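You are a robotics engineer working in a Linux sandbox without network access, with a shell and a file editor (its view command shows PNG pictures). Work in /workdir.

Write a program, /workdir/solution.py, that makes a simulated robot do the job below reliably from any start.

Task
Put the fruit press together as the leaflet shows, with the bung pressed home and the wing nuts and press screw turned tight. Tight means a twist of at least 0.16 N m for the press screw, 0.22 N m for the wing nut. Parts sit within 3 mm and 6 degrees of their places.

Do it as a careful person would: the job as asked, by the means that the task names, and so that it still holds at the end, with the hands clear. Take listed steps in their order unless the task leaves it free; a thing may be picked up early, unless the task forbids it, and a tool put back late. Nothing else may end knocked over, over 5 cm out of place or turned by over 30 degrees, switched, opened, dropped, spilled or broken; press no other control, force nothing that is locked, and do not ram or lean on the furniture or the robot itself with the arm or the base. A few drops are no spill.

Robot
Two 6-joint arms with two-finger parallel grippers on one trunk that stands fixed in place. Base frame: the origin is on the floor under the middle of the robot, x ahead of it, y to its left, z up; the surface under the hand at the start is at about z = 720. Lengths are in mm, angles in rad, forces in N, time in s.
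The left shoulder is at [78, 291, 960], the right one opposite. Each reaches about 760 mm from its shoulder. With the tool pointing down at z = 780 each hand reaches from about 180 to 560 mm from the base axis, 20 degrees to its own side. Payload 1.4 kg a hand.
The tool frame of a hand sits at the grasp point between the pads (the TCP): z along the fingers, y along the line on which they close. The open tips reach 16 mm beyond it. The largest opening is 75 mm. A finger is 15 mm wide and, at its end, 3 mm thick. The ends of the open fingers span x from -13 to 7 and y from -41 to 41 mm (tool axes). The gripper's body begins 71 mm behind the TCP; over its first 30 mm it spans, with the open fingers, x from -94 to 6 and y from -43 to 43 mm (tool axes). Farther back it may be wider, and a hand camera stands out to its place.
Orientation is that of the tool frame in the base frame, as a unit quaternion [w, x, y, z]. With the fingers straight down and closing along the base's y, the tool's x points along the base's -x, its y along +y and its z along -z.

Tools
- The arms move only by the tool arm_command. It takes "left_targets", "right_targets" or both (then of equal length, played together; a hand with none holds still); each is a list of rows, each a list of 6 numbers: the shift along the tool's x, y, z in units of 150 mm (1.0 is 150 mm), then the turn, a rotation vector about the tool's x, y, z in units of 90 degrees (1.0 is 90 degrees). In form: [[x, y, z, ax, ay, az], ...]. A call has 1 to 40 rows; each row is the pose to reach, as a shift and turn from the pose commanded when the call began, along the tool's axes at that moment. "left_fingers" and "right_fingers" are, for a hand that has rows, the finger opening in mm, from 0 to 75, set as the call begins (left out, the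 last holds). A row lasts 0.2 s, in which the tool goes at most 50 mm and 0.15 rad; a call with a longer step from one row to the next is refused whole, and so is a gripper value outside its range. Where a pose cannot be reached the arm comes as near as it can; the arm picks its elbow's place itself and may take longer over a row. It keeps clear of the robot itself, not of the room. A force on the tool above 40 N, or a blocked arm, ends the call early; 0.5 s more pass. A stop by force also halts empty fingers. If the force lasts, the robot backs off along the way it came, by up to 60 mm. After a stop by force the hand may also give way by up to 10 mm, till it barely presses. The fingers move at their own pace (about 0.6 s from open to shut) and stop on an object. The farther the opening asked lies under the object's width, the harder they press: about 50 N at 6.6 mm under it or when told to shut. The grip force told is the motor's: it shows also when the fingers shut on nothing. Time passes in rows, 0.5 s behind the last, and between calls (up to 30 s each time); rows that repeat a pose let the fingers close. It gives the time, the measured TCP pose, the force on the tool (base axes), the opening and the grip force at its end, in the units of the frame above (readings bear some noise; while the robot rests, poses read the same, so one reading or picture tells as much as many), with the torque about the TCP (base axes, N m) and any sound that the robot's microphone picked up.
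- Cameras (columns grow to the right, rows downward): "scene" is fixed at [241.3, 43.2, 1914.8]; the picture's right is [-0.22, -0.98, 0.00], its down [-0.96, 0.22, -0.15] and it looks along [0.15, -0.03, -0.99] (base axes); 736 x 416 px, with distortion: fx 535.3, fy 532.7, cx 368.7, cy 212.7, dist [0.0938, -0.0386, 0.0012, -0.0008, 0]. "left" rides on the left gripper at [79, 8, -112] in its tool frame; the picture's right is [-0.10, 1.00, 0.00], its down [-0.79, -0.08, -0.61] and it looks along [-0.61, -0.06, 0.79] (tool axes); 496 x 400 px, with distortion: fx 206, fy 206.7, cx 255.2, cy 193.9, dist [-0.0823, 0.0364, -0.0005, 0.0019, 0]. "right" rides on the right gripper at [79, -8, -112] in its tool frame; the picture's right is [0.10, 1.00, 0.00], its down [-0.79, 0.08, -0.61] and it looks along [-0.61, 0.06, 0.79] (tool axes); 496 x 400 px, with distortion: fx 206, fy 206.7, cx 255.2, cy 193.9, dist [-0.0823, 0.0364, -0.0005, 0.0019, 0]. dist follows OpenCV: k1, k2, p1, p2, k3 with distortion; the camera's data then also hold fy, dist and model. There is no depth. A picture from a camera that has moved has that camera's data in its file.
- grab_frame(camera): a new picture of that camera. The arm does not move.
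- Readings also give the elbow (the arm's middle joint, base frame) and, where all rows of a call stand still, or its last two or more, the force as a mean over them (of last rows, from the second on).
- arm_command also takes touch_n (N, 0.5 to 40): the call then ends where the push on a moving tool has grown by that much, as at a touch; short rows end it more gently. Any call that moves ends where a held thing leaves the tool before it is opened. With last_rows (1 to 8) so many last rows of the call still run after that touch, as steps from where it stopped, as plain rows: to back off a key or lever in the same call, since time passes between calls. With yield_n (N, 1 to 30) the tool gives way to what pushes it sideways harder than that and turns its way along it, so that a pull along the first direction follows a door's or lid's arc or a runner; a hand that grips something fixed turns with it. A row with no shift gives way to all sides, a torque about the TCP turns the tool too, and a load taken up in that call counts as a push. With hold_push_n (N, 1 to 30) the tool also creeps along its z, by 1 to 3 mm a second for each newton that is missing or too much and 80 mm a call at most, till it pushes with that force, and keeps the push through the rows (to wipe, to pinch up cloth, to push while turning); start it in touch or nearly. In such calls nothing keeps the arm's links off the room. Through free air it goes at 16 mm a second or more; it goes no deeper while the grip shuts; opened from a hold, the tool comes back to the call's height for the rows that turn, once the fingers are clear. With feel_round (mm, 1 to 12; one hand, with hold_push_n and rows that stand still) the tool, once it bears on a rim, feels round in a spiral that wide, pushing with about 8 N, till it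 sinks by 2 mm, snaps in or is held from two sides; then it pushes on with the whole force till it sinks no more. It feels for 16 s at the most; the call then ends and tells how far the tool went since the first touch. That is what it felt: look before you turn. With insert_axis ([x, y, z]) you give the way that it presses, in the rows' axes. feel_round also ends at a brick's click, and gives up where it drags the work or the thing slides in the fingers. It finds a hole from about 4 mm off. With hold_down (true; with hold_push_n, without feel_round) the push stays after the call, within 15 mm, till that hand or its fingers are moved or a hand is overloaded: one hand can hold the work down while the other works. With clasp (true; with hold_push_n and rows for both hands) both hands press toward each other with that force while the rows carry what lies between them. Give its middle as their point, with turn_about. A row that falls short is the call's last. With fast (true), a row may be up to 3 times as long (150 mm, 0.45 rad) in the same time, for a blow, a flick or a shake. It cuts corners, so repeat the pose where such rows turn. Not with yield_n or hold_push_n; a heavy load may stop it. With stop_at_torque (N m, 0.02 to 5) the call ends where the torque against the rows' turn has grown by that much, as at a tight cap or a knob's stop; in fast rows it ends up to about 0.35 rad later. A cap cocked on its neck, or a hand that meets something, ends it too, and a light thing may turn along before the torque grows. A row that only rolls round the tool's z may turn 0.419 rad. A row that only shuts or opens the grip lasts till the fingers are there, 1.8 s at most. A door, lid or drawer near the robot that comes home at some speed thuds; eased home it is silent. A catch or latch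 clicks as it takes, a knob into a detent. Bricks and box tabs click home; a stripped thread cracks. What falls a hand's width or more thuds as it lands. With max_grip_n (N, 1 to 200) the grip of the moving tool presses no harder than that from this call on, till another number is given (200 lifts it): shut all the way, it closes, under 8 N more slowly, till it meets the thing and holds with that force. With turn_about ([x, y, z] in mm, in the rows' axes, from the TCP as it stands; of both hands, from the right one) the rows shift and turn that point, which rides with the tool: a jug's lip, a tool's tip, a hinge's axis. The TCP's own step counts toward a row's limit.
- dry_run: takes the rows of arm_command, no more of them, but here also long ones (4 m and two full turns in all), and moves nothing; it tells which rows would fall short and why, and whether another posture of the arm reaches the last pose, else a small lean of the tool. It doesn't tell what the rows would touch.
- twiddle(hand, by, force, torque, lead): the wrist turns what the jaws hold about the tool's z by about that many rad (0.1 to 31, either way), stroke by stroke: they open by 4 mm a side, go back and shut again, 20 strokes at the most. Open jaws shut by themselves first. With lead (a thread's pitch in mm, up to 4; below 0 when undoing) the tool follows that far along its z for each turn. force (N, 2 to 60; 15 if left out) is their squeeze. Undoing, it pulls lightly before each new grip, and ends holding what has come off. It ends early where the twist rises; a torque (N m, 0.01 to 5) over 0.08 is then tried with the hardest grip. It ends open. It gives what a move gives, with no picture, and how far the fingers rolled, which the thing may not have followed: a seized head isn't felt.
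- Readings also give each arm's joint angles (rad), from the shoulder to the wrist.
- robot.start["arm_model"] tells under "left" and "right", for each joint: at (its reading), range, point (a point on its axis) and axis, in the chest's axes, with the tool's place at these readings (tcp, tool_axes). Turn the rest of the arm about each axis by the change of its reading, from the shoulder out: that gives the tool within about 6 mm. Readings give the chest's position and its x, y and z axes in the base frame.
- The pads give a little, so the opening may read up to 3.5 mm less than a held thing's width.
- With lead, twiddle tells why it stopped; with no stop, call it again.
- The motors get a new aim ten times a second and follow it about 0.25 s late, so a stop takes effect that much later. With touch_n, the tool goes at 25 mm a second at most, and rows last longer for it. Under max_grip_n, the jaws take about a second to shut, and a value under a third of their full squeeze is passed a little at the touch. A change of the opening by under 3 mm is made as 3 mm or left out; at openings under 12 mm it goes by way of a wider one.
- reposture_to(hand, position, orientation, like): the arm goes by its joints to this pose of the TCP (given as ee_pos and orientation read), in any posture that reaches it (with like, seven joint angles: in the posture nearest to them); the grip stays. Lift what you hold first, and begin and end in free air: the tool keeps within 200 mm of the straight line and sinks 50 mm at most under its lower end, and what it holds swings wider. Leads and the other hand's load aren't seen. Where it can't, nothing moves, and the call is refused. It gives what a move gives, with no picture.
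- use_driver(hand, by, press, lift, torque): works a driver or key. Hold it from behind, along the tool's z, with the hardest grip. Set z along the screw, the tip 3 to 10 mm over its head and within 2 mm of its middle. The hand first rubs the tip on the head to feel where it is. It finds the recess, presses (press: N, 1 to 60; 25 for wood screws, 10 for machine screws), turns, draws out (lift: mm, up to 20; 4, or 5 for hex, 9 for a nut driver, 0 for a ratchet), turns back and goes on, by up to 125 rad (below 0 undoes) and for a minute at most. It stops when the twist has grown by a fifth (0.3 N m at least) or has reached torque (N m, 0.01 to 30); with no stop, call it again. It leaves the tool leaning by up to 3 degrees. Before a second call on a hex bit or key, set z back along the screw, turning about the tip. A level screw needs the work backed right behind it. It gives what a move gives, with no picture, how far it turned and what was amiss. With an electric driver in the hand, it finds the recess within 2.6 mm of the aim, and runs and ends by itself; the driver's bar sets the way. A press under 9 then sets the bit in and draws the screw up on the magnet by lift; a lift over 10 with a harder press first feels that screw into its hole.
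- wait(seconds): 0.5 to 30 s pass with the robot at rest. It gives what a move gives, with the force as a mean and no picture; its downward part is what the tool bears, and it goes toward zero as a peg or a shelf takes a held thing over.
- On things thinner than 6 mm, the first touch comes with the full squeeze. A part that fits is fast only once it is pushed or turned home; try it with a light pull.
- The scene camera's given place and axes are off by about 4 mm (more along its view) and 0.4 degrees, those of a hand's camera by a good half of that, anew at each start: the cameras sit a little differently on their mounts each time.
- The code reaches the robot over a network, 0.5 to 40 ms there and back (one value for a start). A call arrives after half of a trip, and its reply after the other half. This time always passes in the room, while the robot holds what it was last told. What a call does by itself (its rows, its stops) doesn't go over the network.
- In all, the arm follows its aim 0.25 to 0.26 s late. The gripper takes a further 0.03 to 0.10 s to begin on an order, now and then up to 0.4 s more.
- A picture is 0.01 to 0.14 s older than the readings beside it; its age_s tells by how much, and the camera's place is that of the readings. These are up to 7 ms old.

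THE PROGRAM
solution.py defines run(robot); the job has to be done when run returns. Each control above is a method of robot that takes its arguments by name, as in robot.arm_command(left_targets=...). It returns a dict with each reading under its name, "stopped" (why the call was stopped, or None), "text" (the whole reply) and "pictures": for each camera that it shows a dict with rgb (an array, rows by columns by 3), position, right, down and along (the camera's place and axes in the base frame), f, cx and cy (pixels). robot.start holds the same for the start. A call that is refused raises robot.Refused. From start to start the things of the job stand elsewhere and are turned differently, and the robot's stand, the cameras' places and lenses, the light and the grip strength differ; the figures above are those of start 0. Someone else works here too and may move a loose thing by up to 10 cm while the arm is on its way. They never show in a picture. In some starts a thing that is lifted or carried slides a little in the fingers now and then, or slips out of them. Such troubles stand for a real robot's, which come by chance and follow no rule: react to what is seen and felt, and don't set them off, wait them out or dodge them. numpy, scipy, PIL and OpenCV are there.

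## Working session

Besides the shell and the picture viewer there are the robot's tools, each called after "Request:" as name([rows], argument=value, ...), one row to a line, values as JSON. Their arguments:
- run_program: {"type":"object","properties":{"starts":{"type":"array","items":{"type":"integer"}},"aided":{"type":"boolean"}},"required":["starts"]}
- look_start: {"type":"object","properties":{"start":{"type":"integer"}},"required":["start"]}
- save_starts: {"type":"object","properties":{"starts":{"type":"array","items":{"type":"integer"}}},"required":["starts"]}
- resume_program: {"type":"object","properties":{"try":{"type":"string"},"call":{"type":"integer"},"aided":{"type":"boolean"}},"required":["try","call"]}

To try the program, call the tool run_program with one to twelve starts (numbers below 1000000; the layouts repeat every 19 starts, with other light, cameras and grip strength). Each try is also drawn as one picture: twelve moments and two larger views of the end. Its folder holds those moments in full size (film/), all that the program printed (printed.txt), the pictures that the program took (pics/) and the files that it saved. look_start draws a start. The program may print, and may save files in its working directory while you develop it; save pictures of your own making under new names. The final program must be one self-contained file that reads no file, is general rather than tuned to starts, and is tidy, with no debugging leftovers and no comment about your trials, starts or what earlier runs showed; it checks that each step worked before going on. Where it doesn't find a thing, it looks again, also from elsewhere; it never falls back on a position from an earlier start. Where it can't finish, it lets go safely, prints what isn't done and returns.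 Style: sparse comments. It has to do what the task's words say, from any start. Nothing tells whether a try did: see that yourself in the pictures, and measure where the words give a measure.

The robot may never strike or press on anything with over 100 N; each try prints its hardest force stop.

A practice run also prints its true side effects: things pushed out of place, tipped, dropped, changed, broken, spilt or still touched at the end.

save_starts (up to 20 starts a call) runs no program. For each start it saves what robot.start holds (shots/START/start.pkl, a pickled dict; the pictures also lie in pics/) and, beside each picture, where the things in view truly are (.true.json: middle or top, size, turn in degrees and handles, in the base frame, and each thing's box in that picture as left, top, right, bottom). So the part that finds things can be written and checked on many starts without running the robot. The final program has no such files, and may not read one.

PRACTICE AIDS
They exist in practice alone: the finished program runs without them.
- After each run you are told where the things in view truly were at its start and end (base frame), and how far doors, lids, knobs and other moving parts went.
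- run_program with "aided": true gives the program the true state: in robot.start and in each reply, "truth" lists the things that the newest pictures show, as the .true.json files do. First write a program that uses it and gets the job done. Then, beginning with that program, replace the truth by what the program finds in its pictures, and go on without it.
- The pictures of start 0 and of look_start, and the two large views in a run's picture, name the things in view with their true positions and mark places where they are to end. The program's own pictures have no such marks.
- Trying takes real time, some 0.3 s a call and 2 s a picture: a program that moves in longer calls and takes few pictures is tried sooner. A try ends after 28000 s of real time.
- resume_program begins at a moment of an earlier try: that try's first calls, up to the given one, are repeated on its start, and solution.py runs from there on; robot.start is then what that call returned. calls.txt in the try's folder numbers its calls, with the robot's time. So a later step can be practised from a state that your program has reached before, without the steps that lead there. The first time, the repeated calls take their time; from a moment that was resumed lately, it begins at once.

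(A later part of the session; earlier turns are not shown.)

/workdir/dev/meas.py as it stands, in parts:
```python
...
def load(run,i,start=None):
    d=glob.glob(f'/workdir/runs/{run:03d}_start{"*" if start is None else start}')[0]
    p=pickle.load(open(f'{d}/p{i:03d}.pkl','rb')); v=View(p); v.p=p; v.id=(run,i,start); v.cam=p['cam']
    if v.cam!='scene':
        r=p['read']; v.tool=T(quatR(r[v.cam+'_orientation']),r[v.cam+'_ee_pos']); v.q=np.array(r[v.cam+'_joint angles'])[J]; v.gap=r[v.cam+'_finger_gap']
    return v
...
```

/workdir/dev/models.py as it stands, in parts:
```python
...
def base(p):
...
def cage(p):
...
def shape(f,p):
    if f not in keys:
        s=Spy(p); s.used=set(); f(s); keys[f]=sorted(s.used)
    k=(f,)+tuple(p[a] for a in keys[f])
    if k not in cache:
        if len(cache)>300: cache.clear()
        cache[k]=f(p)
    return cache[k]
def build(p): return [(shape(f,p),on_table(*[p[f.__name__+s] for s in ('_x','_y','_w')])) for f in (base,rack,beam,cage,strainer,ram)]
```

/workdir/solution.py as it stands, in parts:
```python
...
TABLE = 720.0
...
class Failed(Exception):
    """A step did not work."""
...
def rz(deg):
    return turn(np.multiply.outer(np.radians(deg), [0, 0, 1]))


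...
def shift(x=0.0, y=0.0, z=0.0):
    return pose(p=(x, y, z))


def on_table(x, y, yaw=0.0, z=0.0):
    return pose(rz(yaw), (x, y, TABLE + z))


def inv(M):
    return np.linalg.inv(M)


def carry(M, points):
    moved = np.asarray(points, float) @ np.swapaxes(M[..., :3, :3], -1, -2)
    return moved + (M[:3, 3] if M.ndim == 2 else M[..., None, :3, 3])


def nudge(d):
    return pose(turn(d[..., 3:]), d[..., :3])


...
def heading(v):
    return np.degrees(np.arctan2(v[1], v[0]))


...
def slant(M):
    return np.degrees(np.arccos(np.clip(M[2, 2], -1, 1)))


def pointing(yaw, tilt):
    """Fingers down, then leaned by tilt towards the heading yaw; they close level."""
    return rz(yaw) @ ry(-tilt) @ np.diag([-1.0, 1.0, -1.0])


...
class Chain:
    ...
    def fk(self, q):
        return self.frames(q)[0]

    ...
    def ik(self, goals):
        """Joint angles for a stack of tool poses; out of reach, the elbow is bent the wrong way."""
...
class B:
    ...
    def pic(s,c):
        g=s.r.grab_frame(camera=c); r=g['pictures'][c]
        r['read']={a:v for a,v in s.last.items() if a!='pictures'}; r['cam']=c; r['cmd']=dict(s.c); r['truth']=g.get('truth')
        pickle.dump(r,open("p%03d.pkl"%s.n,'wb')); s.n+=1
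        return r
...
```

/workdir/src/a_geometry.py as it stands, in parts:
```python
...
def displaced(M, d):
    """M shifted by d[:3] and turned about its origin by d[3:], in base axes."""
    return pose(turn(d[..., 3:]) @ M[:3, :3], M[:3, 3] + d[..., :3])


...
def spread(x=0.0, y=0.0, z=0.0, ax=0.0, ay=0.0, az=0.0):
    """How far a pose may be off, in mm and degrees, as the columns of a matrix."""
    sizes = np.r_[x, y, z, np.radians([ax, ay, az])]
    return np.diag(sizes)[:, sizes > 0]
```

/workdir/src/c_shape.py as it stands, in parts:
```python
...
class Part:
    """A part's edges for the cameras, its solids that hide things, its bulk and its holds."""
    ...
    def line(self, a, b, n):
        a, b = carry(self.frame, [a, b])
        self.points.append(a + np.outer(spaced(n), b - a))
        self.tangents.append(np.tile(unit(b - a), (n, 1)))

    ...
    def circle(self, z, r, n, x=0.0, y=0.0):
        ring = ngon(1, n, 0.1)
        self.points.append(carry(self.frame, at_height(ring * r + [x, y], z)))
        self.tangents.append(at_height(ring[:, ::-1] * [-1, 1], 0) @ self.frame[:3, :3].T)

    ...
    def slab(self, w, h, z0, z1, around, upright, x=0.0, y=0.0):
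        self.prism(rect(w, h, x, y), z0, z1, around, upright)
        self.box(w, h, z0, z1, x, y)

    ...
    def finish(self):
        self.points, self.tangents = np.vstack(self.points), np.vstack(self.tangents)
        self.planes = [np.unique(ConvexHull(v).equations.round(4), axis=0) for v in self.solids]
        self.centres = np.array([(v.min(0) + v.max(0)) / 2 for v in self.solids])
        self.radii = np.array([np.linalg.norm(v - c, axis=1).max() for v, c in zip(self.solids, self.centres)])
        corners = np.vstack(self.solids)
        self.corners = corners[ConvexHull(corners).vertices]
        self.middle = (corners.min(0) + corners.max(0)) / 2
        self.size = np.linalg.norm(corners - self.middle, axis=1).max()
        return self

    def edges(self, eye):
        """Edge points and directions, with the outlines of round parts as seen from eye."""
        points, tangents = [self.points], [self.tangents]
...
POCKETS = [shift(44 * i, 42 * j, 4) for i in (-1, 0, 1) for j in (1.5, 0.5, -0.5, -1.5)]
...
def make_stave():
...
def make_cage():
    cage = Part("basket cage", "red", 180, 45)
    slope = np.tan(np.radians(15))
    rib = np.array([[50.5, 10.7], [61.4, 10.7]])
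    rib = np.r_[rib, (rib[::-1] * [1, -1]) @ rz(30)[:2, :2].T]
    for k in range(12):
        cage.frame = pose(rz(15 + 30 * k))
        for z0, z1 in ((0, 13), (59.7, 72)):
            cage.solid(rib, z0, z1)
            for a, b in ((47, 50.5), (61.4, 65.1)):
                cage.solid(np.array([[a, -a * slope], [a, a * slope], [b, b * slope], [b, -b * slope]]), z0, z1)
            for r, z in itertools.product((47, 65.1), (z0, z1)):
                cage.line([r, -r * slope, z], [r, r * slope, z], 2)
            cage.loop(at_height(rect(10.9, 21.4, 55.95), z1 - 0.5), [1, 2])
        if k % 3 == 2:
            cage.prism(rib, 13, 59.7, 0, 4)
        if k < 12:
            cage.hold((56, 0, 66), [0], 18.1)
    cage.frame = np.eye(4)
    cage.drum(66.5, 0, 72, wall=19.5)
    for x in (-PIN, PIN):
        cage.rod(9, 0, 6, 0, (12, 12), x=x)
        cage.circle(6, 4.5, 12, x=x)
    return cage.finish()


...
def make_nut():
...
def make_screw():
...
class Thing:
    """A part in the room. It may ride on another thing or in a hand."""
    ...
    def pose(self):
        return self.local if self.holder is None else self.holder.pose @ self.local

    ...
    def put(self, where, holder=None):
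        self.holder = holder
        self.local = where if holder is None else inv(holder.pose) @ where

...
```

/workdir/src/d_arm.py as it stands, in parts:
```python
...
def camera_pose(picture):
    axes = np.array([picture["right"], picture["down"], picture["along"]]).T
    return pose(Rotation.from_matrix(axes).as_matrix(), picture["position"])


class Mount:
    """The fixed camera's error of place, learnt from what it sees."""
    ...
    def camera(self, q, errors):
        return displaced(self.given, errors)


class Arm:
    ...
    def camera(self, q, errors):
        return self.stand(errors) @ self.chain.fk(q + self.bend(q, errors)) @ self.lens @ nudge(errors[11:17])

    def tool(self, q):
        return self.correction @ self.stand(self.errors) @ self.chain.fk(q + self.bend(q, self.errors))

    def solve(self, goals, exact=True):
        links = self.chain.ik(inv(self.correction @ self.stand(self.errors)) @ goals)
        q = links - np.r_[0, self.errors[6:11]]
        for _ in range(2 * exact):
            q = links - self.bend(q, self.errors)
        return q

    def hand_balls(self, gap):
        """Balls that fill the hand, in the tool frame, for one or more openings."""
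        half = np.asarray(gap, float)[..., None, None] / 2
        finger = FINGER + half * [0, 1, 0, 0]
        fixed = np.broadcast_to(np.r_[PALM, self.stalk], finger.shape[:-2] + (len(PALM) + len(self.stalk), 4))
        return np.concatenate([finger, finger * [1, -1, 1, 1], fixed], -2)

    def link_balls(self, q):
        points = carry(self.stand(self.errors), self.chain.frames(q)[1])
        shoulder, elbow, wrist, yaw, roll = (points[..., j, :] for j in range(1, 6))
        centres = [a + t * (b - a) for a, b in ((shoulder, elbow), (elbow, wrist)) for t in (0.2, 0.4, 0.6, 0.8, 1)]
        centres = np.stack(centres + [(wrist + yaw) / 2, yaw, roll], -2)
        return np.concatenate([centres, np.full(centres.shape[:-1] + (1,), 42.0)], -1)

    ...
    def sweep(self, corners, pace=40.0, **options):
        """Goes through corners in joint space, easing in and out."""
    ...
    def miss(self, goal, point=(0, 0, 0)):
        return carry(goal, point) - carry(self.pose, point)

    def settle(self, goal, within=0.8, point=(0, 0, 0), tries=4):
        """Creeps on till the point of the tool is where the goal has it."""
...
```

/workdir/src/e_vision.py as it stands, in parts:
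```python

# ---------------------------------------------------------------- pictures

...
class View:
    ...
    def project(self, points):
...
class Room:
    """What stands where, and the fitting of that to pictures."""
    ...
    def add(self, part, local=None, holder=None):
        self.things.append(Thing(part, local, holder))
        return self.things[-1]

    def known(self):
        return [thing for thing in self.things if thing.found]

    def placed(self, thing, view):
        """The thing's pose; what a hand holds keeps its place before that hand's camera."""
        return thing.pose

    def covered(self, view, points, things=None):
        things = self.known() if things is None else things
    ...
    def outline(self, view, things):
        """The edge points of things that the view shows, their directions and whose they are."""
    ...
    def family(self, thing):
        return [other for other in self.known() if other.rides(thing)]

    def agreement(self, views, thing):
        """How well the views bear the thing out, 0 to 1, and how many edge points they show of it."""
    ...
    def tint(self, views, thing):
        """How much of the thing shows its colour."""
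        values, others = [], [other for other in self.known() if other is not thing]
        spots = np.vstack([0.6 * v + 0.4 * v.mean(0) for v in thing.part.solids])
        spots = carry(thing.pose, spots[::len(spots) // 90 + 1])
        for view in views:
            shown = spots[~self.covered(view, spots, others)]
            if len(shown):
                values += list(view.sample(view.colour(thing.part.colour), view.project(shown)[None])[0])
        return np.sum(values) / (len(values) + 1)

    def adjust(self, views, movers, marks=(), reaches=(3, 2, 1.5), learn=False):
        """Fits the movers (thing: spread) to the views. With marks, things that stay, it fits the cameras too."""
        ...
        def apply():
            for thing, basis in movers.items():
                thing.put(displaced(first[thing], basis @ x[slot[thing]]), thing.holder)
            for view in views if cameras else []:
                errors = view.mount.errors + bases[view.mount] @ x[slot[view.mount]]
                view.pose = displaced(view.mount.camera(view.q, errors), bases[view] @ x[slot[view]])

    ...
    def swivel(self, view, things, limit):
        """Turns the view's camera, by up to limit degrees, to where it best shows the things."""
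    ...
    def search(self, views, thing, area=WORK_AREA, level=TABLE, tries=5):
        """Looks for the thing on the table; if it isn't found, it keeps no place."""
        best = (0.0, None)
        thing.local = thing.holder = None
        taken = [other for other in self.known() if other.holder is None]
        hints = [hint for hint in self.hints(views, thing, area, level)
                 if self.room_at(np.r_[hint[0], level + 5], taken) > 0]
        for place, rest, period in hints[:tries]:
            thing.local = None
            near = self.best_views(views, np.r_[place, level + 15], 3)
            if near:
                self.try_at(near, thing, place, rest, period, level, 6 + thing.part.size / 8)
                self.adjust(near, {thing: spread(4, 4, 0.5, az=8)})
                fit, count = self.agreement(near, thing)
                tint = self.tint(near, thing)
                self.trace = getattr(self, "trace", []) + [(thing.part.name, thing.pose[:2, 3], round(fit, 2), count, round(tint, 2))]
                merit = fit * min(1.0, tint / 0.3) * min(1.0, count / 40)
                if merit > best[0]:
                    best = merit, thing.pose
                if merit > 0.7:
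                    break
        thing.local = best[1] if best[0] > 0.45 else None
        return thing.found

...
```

View /workdir/tmp/a.png

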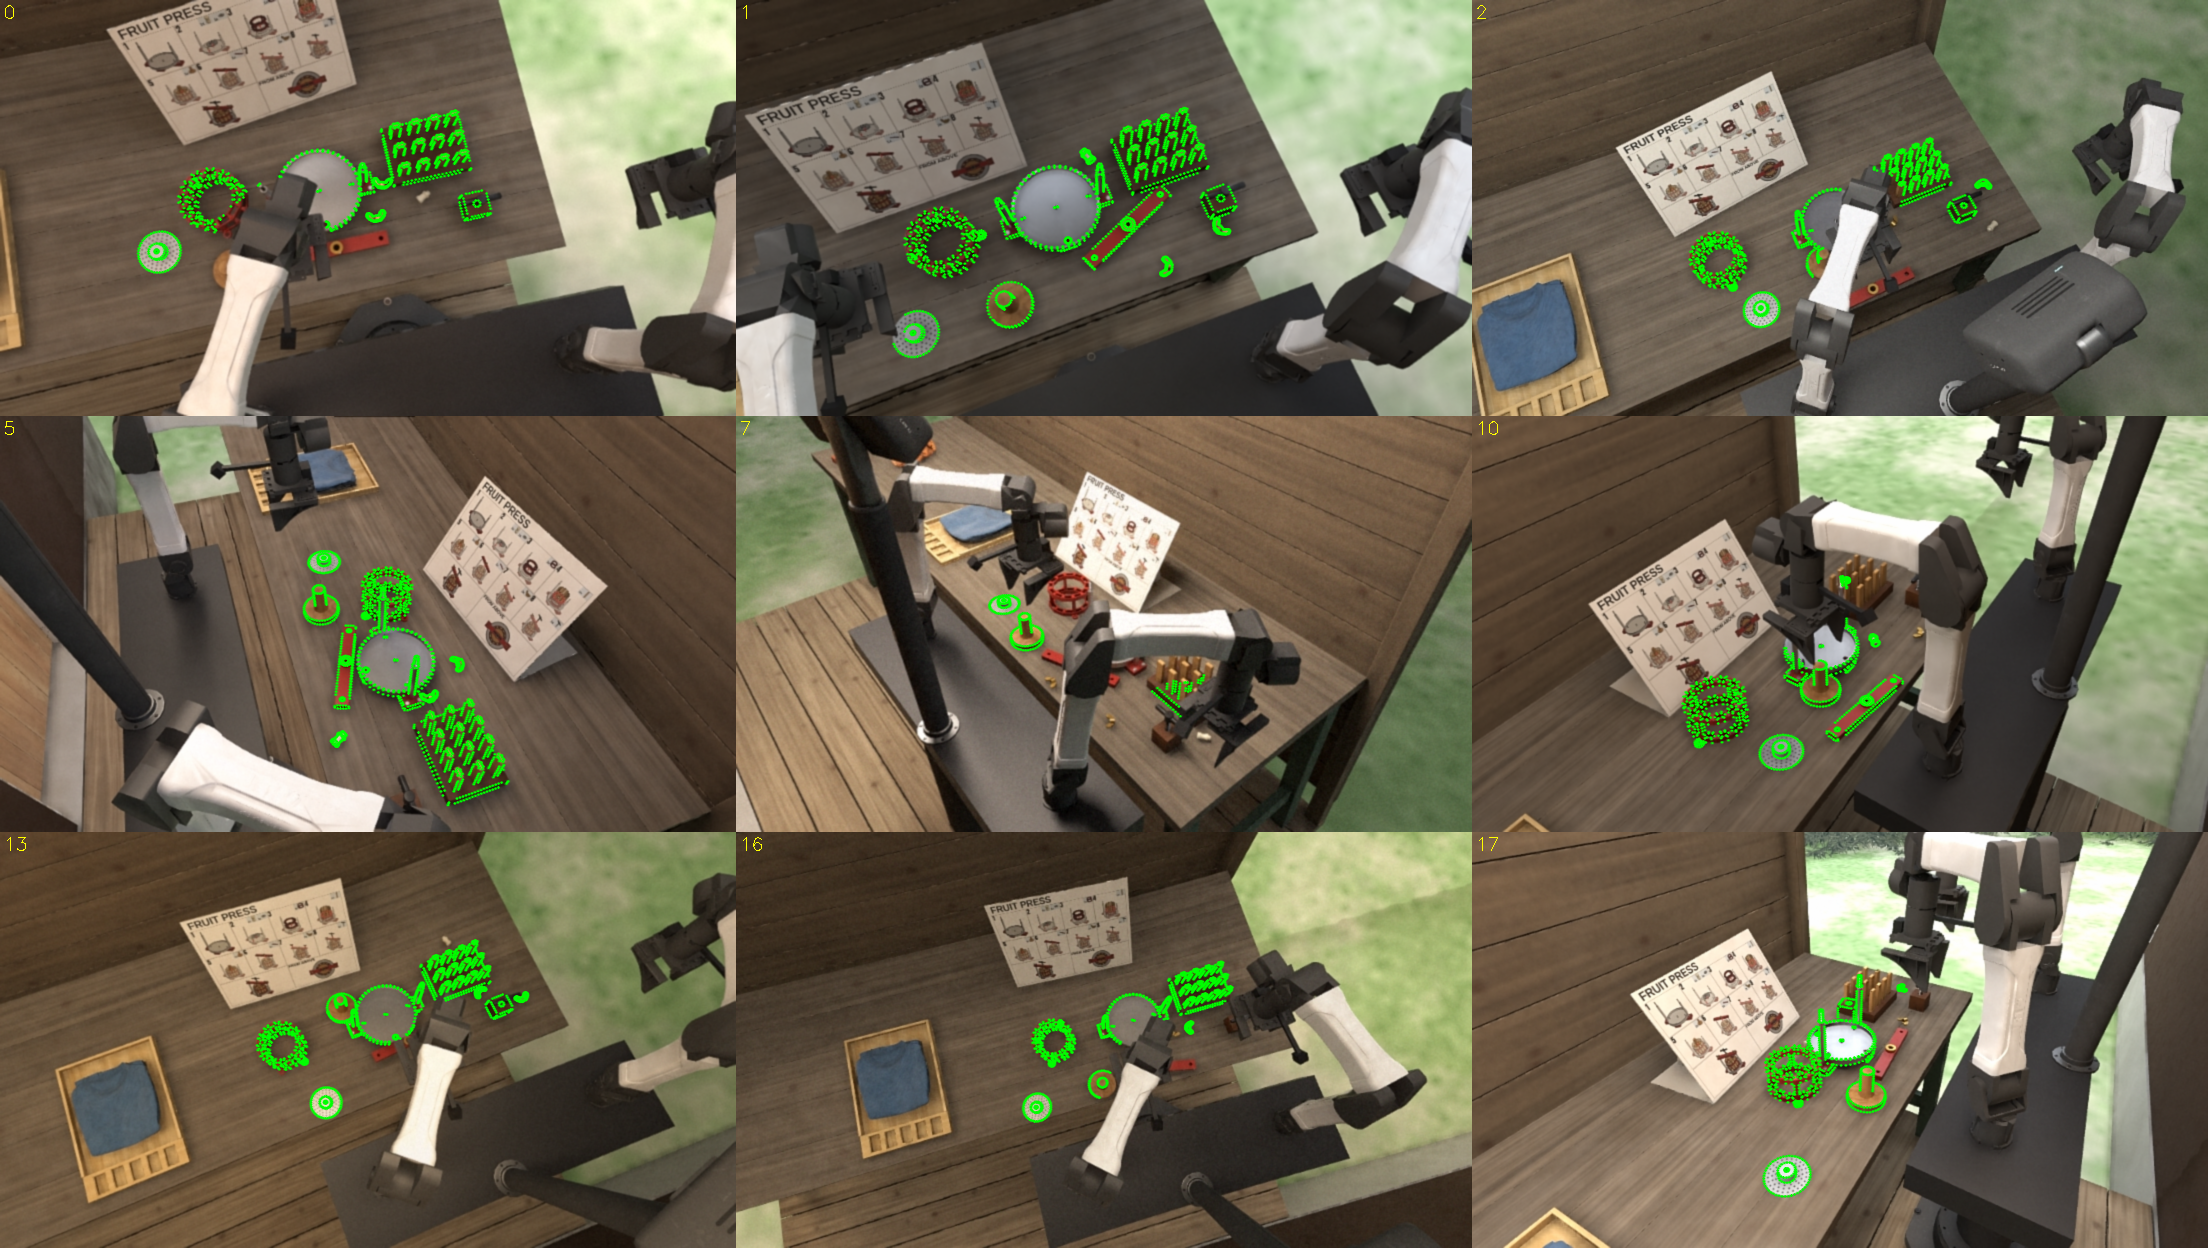

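```bash
cd /workdir && python3 - <<'EOF'
s=open('src/c_shape.py').read()
s=s.replace('''        self.size = np.linalg.norm(corners - self.middle, axis=1).max()
''','''        self.size = np.linalg.norm(corners - self.middle, axis=1).max()
        rng, areas = np.random.default_rng(0), np.array([ConvexHull(v).area for v in self.solids])
        picks = rng.choice(len(areas), 60, p=areas / areas.sum())
        self.spots = np.array([rng.dirichlet(np.full(len(self.solids[k]), 0.15)) @ self.solids[k] for k in picks])
''')
s=s.replace('''        if k < 12:
            cage.hold''','''        cage.hold''')
open('src/c_shape.py','w').write(s)
s=open('src/e_vision.py').read()
s=s.replace('''        spots = np.vstack([0.6 * v + 0.4 * v.mean(0) for v in thing.part.solids])
        spots = carry(thing.pose, spots[::len(spots) // 90 + 1])
''','''        spots = carry(thing.pose, thing.part.spots)
''')
s=s.replace('''    def placed(self, thing, view):
        """The thing's pose; what a hand holds keeps its place before that hand's camera."""
        return thing.pose

''','')
s=s.replace('''                self.trace = getattr(self, "trace", []) + [(thing.part.name, thing.pose[:2, 3], round(fit, 2), count, round(tint, 2))]
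''','''                dbg("  try", thing.part.name, thing.pose[:2, 3], fit, count, tint)
''')
s=s.replace('''                thing.put(displaced(first[thing], basis @ x[slot[thing]]), thing.holder)
''','''                thing.put(displaced(first[thing], basis @ x[slot[thing]]), thing.holder)
''')
open('src/e_vision.py','w').write(s)
EOF
cat > src/f_plan.py <<'EOF'


# ---------------------------------------------------------------- planning

# Where on the pads a part is taken (tool x and z), and what that costs.
BITES = ((-2, 3, 0.0), (0, 8, 0.15), (3, 11.5, 0.5), (0, 11.5, 0.5))
NO_WAY = 1e3


class Grasps:
    """All ways to hold a part: tool poses in its frame."""

    def __init__(self, part, room, arm):
        poses, widths, costs = [], [], []
        spins = pose(pointing(0, np.arange(-180, 180, 5.0)))
        for (frame, width, cost), flip, (x, z, extra) in itertools.product(part.holds, (0, 180), BITES):
            ways = frame @ pose(rz(flip)) @ spins @ shift(-x, 0, -z)
            hand = arm.hand_balls(width + 7)
            balls = np.concatenate([carry(ways, hand[:, :3]), np.tile(hand[:, 3:], (len(ways), 1, 1))], -1)
            ways = ways[room.clearance(balls, [Thing(part, np.eye(4))], 3, floor=False) > 2.5]
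            poses += list(ways)
            widths += [width] * len(ways)
            costs += [cost + extra] * len(ways)
        self.poses, self.widths, self.costs = np.array(poses), np.array(widths), np.array(costs)


class Stop:
    """A pose in which a part is put down or taken up, with the straight way up from it."""

    def __init__(self, where, rise=50.0, lands=None, cost=0.0, spare=8.0):
        self.where, self.rise, self.cost, self.spare = where, rise, cost, spare
        self.lands = where if lands is None else lands


class Planner:
    def __init__(self, room):
        self.room, self.grasps = room, {}
        trunk = Part("trunk", None, 0, 0)
        trunk.slab(300, 800, 0, 215, 0, 0, x=-20)
        self.fixtures = [Thing(trunk.finish(), on_table(0, 0))]

    def obstacles(self, *apart):
        return [thing for thing in self.room.known() if thing not in apart] + self.fixtures

    def clearance(self, arm, q, gap, apart=(), cap=30.0, cargo=True):
        balls = arm.balls(q, gap)[..., :-13, :]
        links = arm.link_balls(q)[..., 5:, :]
        if arm.cargo and cargo:
            part = arm.cargo.part
            points = carry(arm.tool(q) @ arm.cargo.local, np.r_[part.corners, part.spots])
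            balls = np.concatenate([balls, np.concatenate([points, 0 * points[..., :1]], -1)], -2)
        return self.room.clearance(np.concatenate([balls, links], -2), self.obstacles(arm.cargo, *apart), cap)

    def route(self, arm, goal, gap):
        """Corners of a way in joint space that keeps off everything."""
        start, lift = arm.q, np.array([0, -1, 0, 1, 0, 0.0])
        low, high = arm.chain.limits.T + [[0.08], [-0.08]]
        rooms = self.clearance(arm, np.array([start, goal]), gap)
        ends = arm.chain.fk(np.array([start, goal]))

        def clear(corners):
            for a, b in zip([start, *corners], corners):
                path = np.linspace(a, b, int(np.abs(b - a).max() / 0.05) + 3)
                apart = np.linalg.norm(arm.chain.fk(path)[:, None, :3, 3] - ends[:, :3, 3], axis=-1)
                need = np.minimum((rooms - 1.5 + 0.15 * apart).min(1), 22)
                if (self.clearance(arm, path, gap) < need).any():
                    return False
            return True

        def length(corners):
            return np.linalg.norm(np.diff([start, *corners], axis=0) * [3, 3, 2, 1, 1, 0.7], axis=1).sum()

        def raised(q, by):
            return [np.clip(q + by * lift, low, high)] if by else []

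        heights, rng = (0, 0.12, 0.25, 0.45), np.random.default_rng(0)
        ways = sorted((raised(start, a) + raised(goal, b) + [goal] for a in heights for b in heights), key=length)
        middles = np.clip((start + goal) / 2 + 0.35 * lift + rng.normal(0, [0.25, 0.25, 0.3, 0.4, 0.3, 0.5], (120, 6)), low, high)
        ways += sorted((raised(start, rng.choice(heights)) + [q] + raised(goal, rng.choice(heights)) + [goal]
                        for q in middles[middles[:, 2] > 0.5]), key=length)
        for corners in ways:
            if clear(corners):
                return corners
        raise Failed("no free way for the arm")

    def reach_cost(self, arm, tools, rise):
        cost = 0.0
        for height in (0, rise):
            margin = arm.chain.margin(arm.solve(shift(z=height) @ tools, exact=False))
            cost = np.maximum(cost, np.where(margin < 0.07, NO_WAY, 4 * np.maximum(0.35 - margin, 0) ** 2 / 0.35))
        return cost

    def crowd_cost(self, arm, tools, gaps, stop, apart):
        """What the nearness of other things costs on the way straight up from these tool poses."""
        cost = np.zeros(len(tools))
        for height in np.r_[0, np.arange(12, stop.rise + 20, 25).clip(None, stop.rise)]:
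            open_ = np.flatnonzero(cost < NO_WAY)
            if len(open_):
                q = arm.solve(shift(z=height) @ tools[open_], exact=False)
                balls = arm.balls(q, gaps[open_])
                room = self.room.clearance(np.delete(balls, np.s_[-13:-8], 1), self.obstacles(*apart), 20, floor=False)
                floor = (balls[..., 2] - balls[..., 3]).min(1) - TABLE
                price = 1.5 * (1 - room / 20) ** 3 + np.maximum(1 - floor / 4, 0)
                cost[open_] = np.maximum(cost[open_], np.where((room < 0.8) | (floor < 0), NO_WAY, price))
        return cost

    def stop_cost(self, arm, tools, gaps, stop, apart):
        cost = self.reach_cost(arm, tools, stop.rise) + stop.cost
        open_ = cost < NO_WAY
        cost[open_] += self.crowd_cost(arm, tools[open_], gaps[open_] + stop.spare, stop, apart)
        return cost

    def plan(self, thing, start, goals, middles, arms, taste=None):
        """The first carry of the cheapest chain of carries: its cost, arm, grasp, width and where it ends."""
        if thing.part not in self.grasps:
            self.grasps[thing.part] = Grasps(thing.part, self.room, arms[0])
        grasps = self.grasps[thing.part]
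        n = len(grasps.poses)
        stops = [start, *middles, *goals]
        ends = np.arange(len(stops)) > len(middles)
        takes = [stop.lands for stop in stops]
        puts = [stop.where for stop in stops]
        edge = np.array([[8, 0, 16, 1], [-5, 0, 16, 1], [-94, 0, -48, 1], [100, 0, -125, 1.0]]).T

        def first_guess(where, stop):
            tools = where @ grasps.poses
            above = (tools[:, 2] @ edge).min(1) > TABLE - 0.5
            cost = np.full((len(arms), n), NO_WAY)
            for row, arm in zip(cost, arms):
                row[above] = self.reach_cost(arm, tools[above], stop.rise)
            return cost.ravel()

        table = np.full((2, len(stops), len(arms) * n), NO_WAY)
        for i, stop in enumerate(stops):
            if i:
                table[1, i] = first_guess(puts[i], stop) + stop.cost
            if not ends[i]:
                table[0, i] = table[1, i] - stop.cost if i and stop.lands is stop.where else first_guess(takes[i], stop)
            elif taste:
                table[1, i] += np.concatenate([taste(arm, puts[i] @ grasps.poses) for arm in arms])
        checked = table >= NO_WAY
        holding = np.tile(grasps.costs, len(arms)) + 2.0
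        for _ in range(400):
            reached, chains = np.where(np.arange(len(stops)), NO_WAY, 0.0), []
            for _ in range(3 if middles else 1):
                lifted = reached[:, None] + table[0]
                held = lifted.min(0) + holding
                total = held + table[1]
                reached = total.min(1)
                chains.append((np.where(ends, reached, 2 * NO_WAY), total, lifted))
            last = int(np.argmin([chain[0].min() for chain in chains]))
            cost, i = chains[last][0].min(), chains[last][0].argmin()
            if cost >= NO_WAY:
                return None
            sure = True
            for _, total, lifted in chains[last::-1]:
                g, end = total[i].argmin(), i
                i = lifted[:, g].argmin()
                merit = lifted[i] + holding + table[1, end]
                for side, row in ((0, i), (1, end)):
                    if not checked[side, row, g]:
                        sure = False
                        batch = np.argsort(np.where(checked[side, row], 2 * NO_WAY, merit))[:120]
                        batch = batch[~checked[side, row, batch] & (merit[batch] < NO_WAY)]
                        checked[side, row, batch] = True
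                        for k, arm in enumerate(arms):
                            own = batch[batch // n == k]
                            tools = (takes, puts)[side][row] @ grasps.poses[own % n]
                            gaps = grasps.widths[own % n] + stops[row].spare
                            table[side, row, own] += self.crowd_cost(arm, tools, gaps, stops[row], [thing])
            if sure:
                return cost, arms[g // n], grasps.poses[g % n], grasps.widths[g % n], stops[end]
        return None
EOF
cat > src/g_job.py <<'EOF'


# ---------------------------------------------------------------- looking and moving

# Tool place, heading and tilt of the left hand's first looks; the right hand's are their mirror image.
SURVEY = (((340, 400, 1000), 0, 0), ((470, 330, 1010), -25, 22), ((340, 150, 1000), 20, 0),
          ((420, 60, 1010), -15, 28), ((330, 60, 990), -75, 5))
PARK = ((230, 520, 1010), 10, 5)


class Hands:
    def __init__(self, robot):
        self.robot = robot
        self.left, self.right = self.arms = [Arm(robot, side) for side in ("left", "right")]
        self.scene = Mount(robot.start["pictures"]["scene"])
        self.room = room = Room(self.arms)
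        self.planner = Planner(room)
        self.base, self.rack, self.cage, self.beam, self.ram, self.strainer, self.block, self.bung = (
            room.add(make()) for make in
            (make_base, make_rack, make_cage, make_beam, make_ram, make_strainer, make_block, make_bung))
        stave, nut = make_stave(), make_nut()
        self.staves = [room.add(stave, pocket, self.rack) for pocket in POCKETS]
        self.nuts = [room.add(nut), room.add(nut)]
        self.screw = room.add(make_screw(), pose(rz(90), (0, 0, 4)), self.block)

    def view(self, picture, arm=None):
        mount = arm or self.scene
        q = arm and arm.chain.ik(camera_pose(picture) @ inv(arm.lens)) - TRAIL * arm.slack
        balls = np.vstack([other.balls(other.q, other.gap) for other in self.arms])
        eye = arm.pose @ arm.lens @ nudge(arm.errors[11:17]) if arm else mount.camera(q, mount.errors)
        balls = np.c_[carry(inv(eye), balls[:, :3]), balls[:, 3] + (1.5 if arm else 8)]
        return View(picture, mount, q, balls[np.linalg.norm(balls[:, :3], axis=1) > balls[:, 3] + 25])

    def snap(self, arm=None):
        name = arm.side if arm else "scene"
        return self.view(self.robot.grab_frame(camera=name)["pictures"][name], arm)

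    def posture(self, arm, place, yaw, tilt):
        return arm.chain.ik(pose(pointing(arm.sign * yaw, tilt), np.multiply(place, [1, arm.sign, 1])))

    def park(self, arm):
        q = self.posture(arm, *PARK)
        if np.abs(arm.q - q).max() > 0.1:
            arm.sweep(self.planner.route(arm, q, arm.gap))

    def travel(self, arm, q, fingers=None):
        for other in self.arms:
            if other is not arm:
                self.park(other)
        arm.correction = np.eye(4)
        return arm.sweep(self.planner.route(arm, q, max(arm.gap, fingers or 0)), fingers=fingers, rest=2)

    def survey(self):
        """Finds all things, and with them the errors of the arms and cameras."""
        room = self.room
        views = [self.view(self.robot.start["pictures"]["scene"])]
        for arm in self.arms:
            arm.sweep([self.posture(arm, *PARK)])
        views.append(self.snap())
        large = [self.base, self.rack, self.cage, self.beam, self.ram, self.strainer, self.block]
        shots = {}
        for arm in self.arms:
            shots[arm] = []
            for place in SURVEY:
                arm.sweep([self.posture(arm, *place)], fingers=75, rest=2)
                shots[arm].append(self.snap(arm))
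            arm.sweep([self.posture(arm, (380, 300, 1030), 0, 15), self.posture(arm, *PARK)])
        for _ in range(3):
            for thing in large:
                if not thing.found:
                    room.search(views, thing)
            for arm in self.arms:
                views += self.align(arm, shots[arm], views, [thing for thing in large if thing.found])
            if all(thing.found for thing in large) and not any(shots.values()):
                break
        if not (self.base.found and all(arm.aligned for arm in self.arms)):
            raise Failed("the press was not found")
        room.adjust(views, {thing: spread(5, 5, 0.3, az=2) for thing in large if thing.found}, learn=True)
        for thing in (*self.nuts, self.bung):
            room.search(views, thing)
        self.views = views
        dbg("SURVEY", self)

    def align(self, arm, shots, views, things):
        """Takes from shots those that can be laid over the things, and returns them."""
        room, good = self.room, []
        marks = [member for thing in things for member in room.family(thing)]
        for view in sorted(shots, key=lambda view: -len(room.outline(view, marks)[0])):
            guide = good or [other for other in views if other.mount is arm]
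            errors, doubt = arm.errors, arm.doubt
            if guide:
                room.adjust(guide, {}, marks, reaches=(1.5,), learn=True)
            view.pose = arm.camera(view.q, arm.errors)
            arm.errors, arm.doubt = errors, doubt
            room.swivel(view, marks, 3.5 if guide else 8.0)
            room.adjust([view], {}, marks, reaches=(5, 4, 3, 2))
            fits = np.array([room.agreement([view], thing) for thing in things])
            dbg("  align", arm.side, fits[:, 0] @ fits[:, 1] / (fits[:, 1].sum() + 30), fits.T)
            if fits[:, 0] @ fits[:, 1] / (fits[:, 1].sum() + 30) > 0.42:
                good.append(view)
                shots.remove(view)
                arm.aligned = True
        if good:
            room.adjust(views + good, {thing: spread(5, 5, 0.3, az=2) for thing in things}, marks)
        return good
EOF
cat > dev/debug.py <<'EOF'


import pickle, time, os, sys
np.set_printoptions(precision=2, suppress=True, linewidth=200)
DEV = dict(n=0, calls=0, t=0.0, live=True)
def fmt(a):
    if isinstance(a, float): return "%.2f" % a
    if isinstance(a, np.ndarray) and a.shape == (4, 4): return "[%.1f %.1f %.1f yaw %.1f slant %.1f]" % (*a[:3, 3], heading(a[:3, 0]), slant(a))
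    if isinstance(a, np.ndarray): return str(a).replace("\n", "")
    if isinstance(a, Thing): return a.part.name + (fmt(a.pose) if a.found else "[?]")
    if isinstance(a, Arm): return a.side
    if isinstance(a, Hands): return " ".join(fmt(t) for t in a.room.things if t.part.name != "stave") + "".join("\n  %s %s" % (m.side, fmt(m.errors * np.repeat([1, 57.3, 1, 57.3], [3, 8, 3, 5]))) for m in a.arms)
    return str(a)
def dbg(*a):
    print("%d/%d %.0f" % (DEV["calls"], DEV["n"], DEV["t"]), *map(fmt, a), flush=True)
def overlay(room, v, sc=2, at=None, half=40, text="", things=None, balls=False):
    im = cv2.resize(v.rgb[:, :, ::-1].clip(0, 255).astype(np.uint8), None, fx=sc, fy=sc, interpolation=cv2.INTER_CUBIC)
    P = room.outline(v, room.known() if things is None else things)[0]
    for p in (v.project(P) + .5) * sc - .5: cv2.circle(im, tuple(np.round(p * 8).astype(int)), 6 if sc < 3 else 8, (0, 255, 0), -1, cv2.LINE_AA, 3)
    if balls:
        for b in v.balls:
            if b[2] > 20: cv2.circle(im, tuple(((v.project(carry(v.pose, b[:3])) + .5) * sc).astype(int)), int(b[3] / b[2] * v.focal[0] * sc), (255, 200, 0), 1)
    if at is not None: im = cv2.getRectSubPix(im, (2 * half * sc, 2 * half * sc), tuple((v.project(np.array(at, float)) + .5) * sc))
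    if v.mount.side != "scene": im = im[::-1, ::-1]
    im = np.ascontiguousarray(im); cv2.putText(im, str(text), (3, 18), 0, .6, (0, 255, 255), 1); return im
def dbg_view(room, v, text=""):
    cv2.imwrite(DEV.get("dir", ".") + "/o%03d.jpg" % getattr(v, "n", DEV["n"]), overlay(room, v, 3, text="%d %s" % (getattr(v, "n", DEV["n"]), text)), [1, 88])
class Tap:
    """Records every call and reply, for replay."""
    def __init__(s, robot):
        s.robot, s.start, s.Refused = robot, robot.start, robot.Refused
        s.f = open("tape.pkl", "wb"); pickle.dump(robot.start, s.f)
    def __getattr__(s, name):
        def call(**k):
            r = getattr(s.robot, name)(**k)
            DEV["calls"] += 1; DEV["n"] += name == "grab_frame"; DEV["t"] = r.get("time", DEV["t"])
            keep = dict(r) if name == "grab_frame" else {a: b for a, b in r.items() if a != "pictures"}
            pickle.dump((name, k, keep), s.f); s.f.flush()
            if r.get("stopped") or any("reach" in a for a in r): dbg("STOPPED", r.get("stopped"), [b for a, b in r.items() if "reach" in a])
            snd = [(a, b) for a, b in r.items() if "sound" in a or "heard" in a]
            if snd: dbg("SOUND", snd)
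            return r
        return call
EOF
cat > build.sh <<'EOF'
#!/bin/bash
# ./build.sh final | ./build.sh EXPERIMENT
cd /workdir
if [ "$1" = final ]; then cat src/*.py | grep -v '^ *dbg' > solution.py; else cat src/*.py dev/debug.py exp/$1.py > solution.py; fi
python3 -m py_compile solution.py && wc -l solution.py
EOF
chmod +x build.sh
cat > dev/lib.py <<'EOF'
import sys,glob,pickle,os,time
os.environ['OMP_NUM_THREADS']=os.environ['OPENBLAS_NUM_THREADS']='1'
for f in sorted(glob.glob('/workdir/src/*.py'))+['/workdir/dev/debug.py']: exec(compile(open(f).read(),f,'exec'))
DEV['dir']='/workdir/tmp'
def sheet(ims,cols,name='a'):
    h=max(i.shape[0] for i in ims); w=max(i.shape[1] for i in ims)
    ims=[np.pad(i,((0,h-i.shape[0]),(0,w-i.shape[1]),(0,0))) for i in ims]
    while len(ims)%cols: ims.append(ims[0]*0)
    cv2.imwrite(f'/workdir/tmp/{name}.png',np.vstack([np.hstack(ims[i:i+cols]) for i in range(0,len(ims),cols)]))
class End(BaseException): pass
def folder(run,start='*'): return glob.glob(f'/workdir/runs/{int(run):03d}_start{start}')[0]
class Replay:
    class Refused(Exception): pass
    def __init__(s,run,start='*',until=1e9):
        s.f=open(folder(run,start)+'/tape.pkl','rb'); s.start=pickle.load(s.f); s.until=until; DEV.update(n=0,calls=0,t=0.)
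    def __getattr__(s,name):
        def call(**k):
            if DEV['calls']>=s.until: raise End('until')
            try: n,_,r=pickle.load(s.f)
            except EOFError: raise End('tape out')
            if n!=name: raise End(f'diverged at {DEV["calls"]}: {name} for {n}')
            DEV['calls']+=1; DEV['n']+=name=='grab_frame'; DEV['t']=r.get('time',DEV['t']); return r
        return call
def tape(run,start='*'):
    f=open(folder(run,start)+'/tape.pkl','rb'); out=[('start',{},pickle.load(f))]
    while True:
        try: out.append(pickle.load(f))
        except EOFError: return out
EOF
cat > exp/survey.py <<'EOF'
def run(robot):
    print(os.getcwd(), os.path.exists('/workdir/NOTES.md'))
    h=Hands(Tap(robot)); h.survey()
    for i,v in enumerate(h.views): v.n=i; dbg_view(h.room,v)
    rng=np.random.default_rng(0)
    if h.bung.found:
        a=h.right
        for yaw,t,d in ((0,15,60),(50,20,30),(-40,20,30),(20,35,25)):
            T=pose(pointing(yaw+heading(h.bung.middle-a.chain.shoulder),t),h.bung.middle+[0,0,d+16]); q=a.solve(T)
            if a.chain.margin(q)<.1 or h.planner.clearance(a,q,75)<12: continue
            h.travel(a,q); dbg('hover',a.miss(T)); a.settle(T); dbg('settled',a.miss(T)); v=h.snap(a); dbg_view(h.room,v)
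    for a in h.arms:
        for k in range(5):
            T=pose(pointing(rng.uniform(-40,40)-a.sign*25,rng.uniform(15,35)),[rng.uniform(400,480),a.sign*rng.uniform(0,150),1020]); q=a.solve(T)
            if a.chain.margin(q)<.1: continue
            h.travel(a,q); m=[a.miss(T)]; T=shift(z=-25)@T; a.line(T); m.append(a.miss(T)); c=DEV['calls']; a.settle(T); m.append(a.miss(T)); c=DEV['calls']-c
            for dz in (-8,-20):
                T=shift(z=dz)@T; a.line(T,6); m.append(a.miss(T))
            dbg(a,'travel,line,settle(%d),-8,-20'%c,*[x.round(1) for x in m])
        dbg(np.degrees(a.sag),np.degrees(a.friction))
EOF
./build.sh survey
```

```text
1410 solution.py
```

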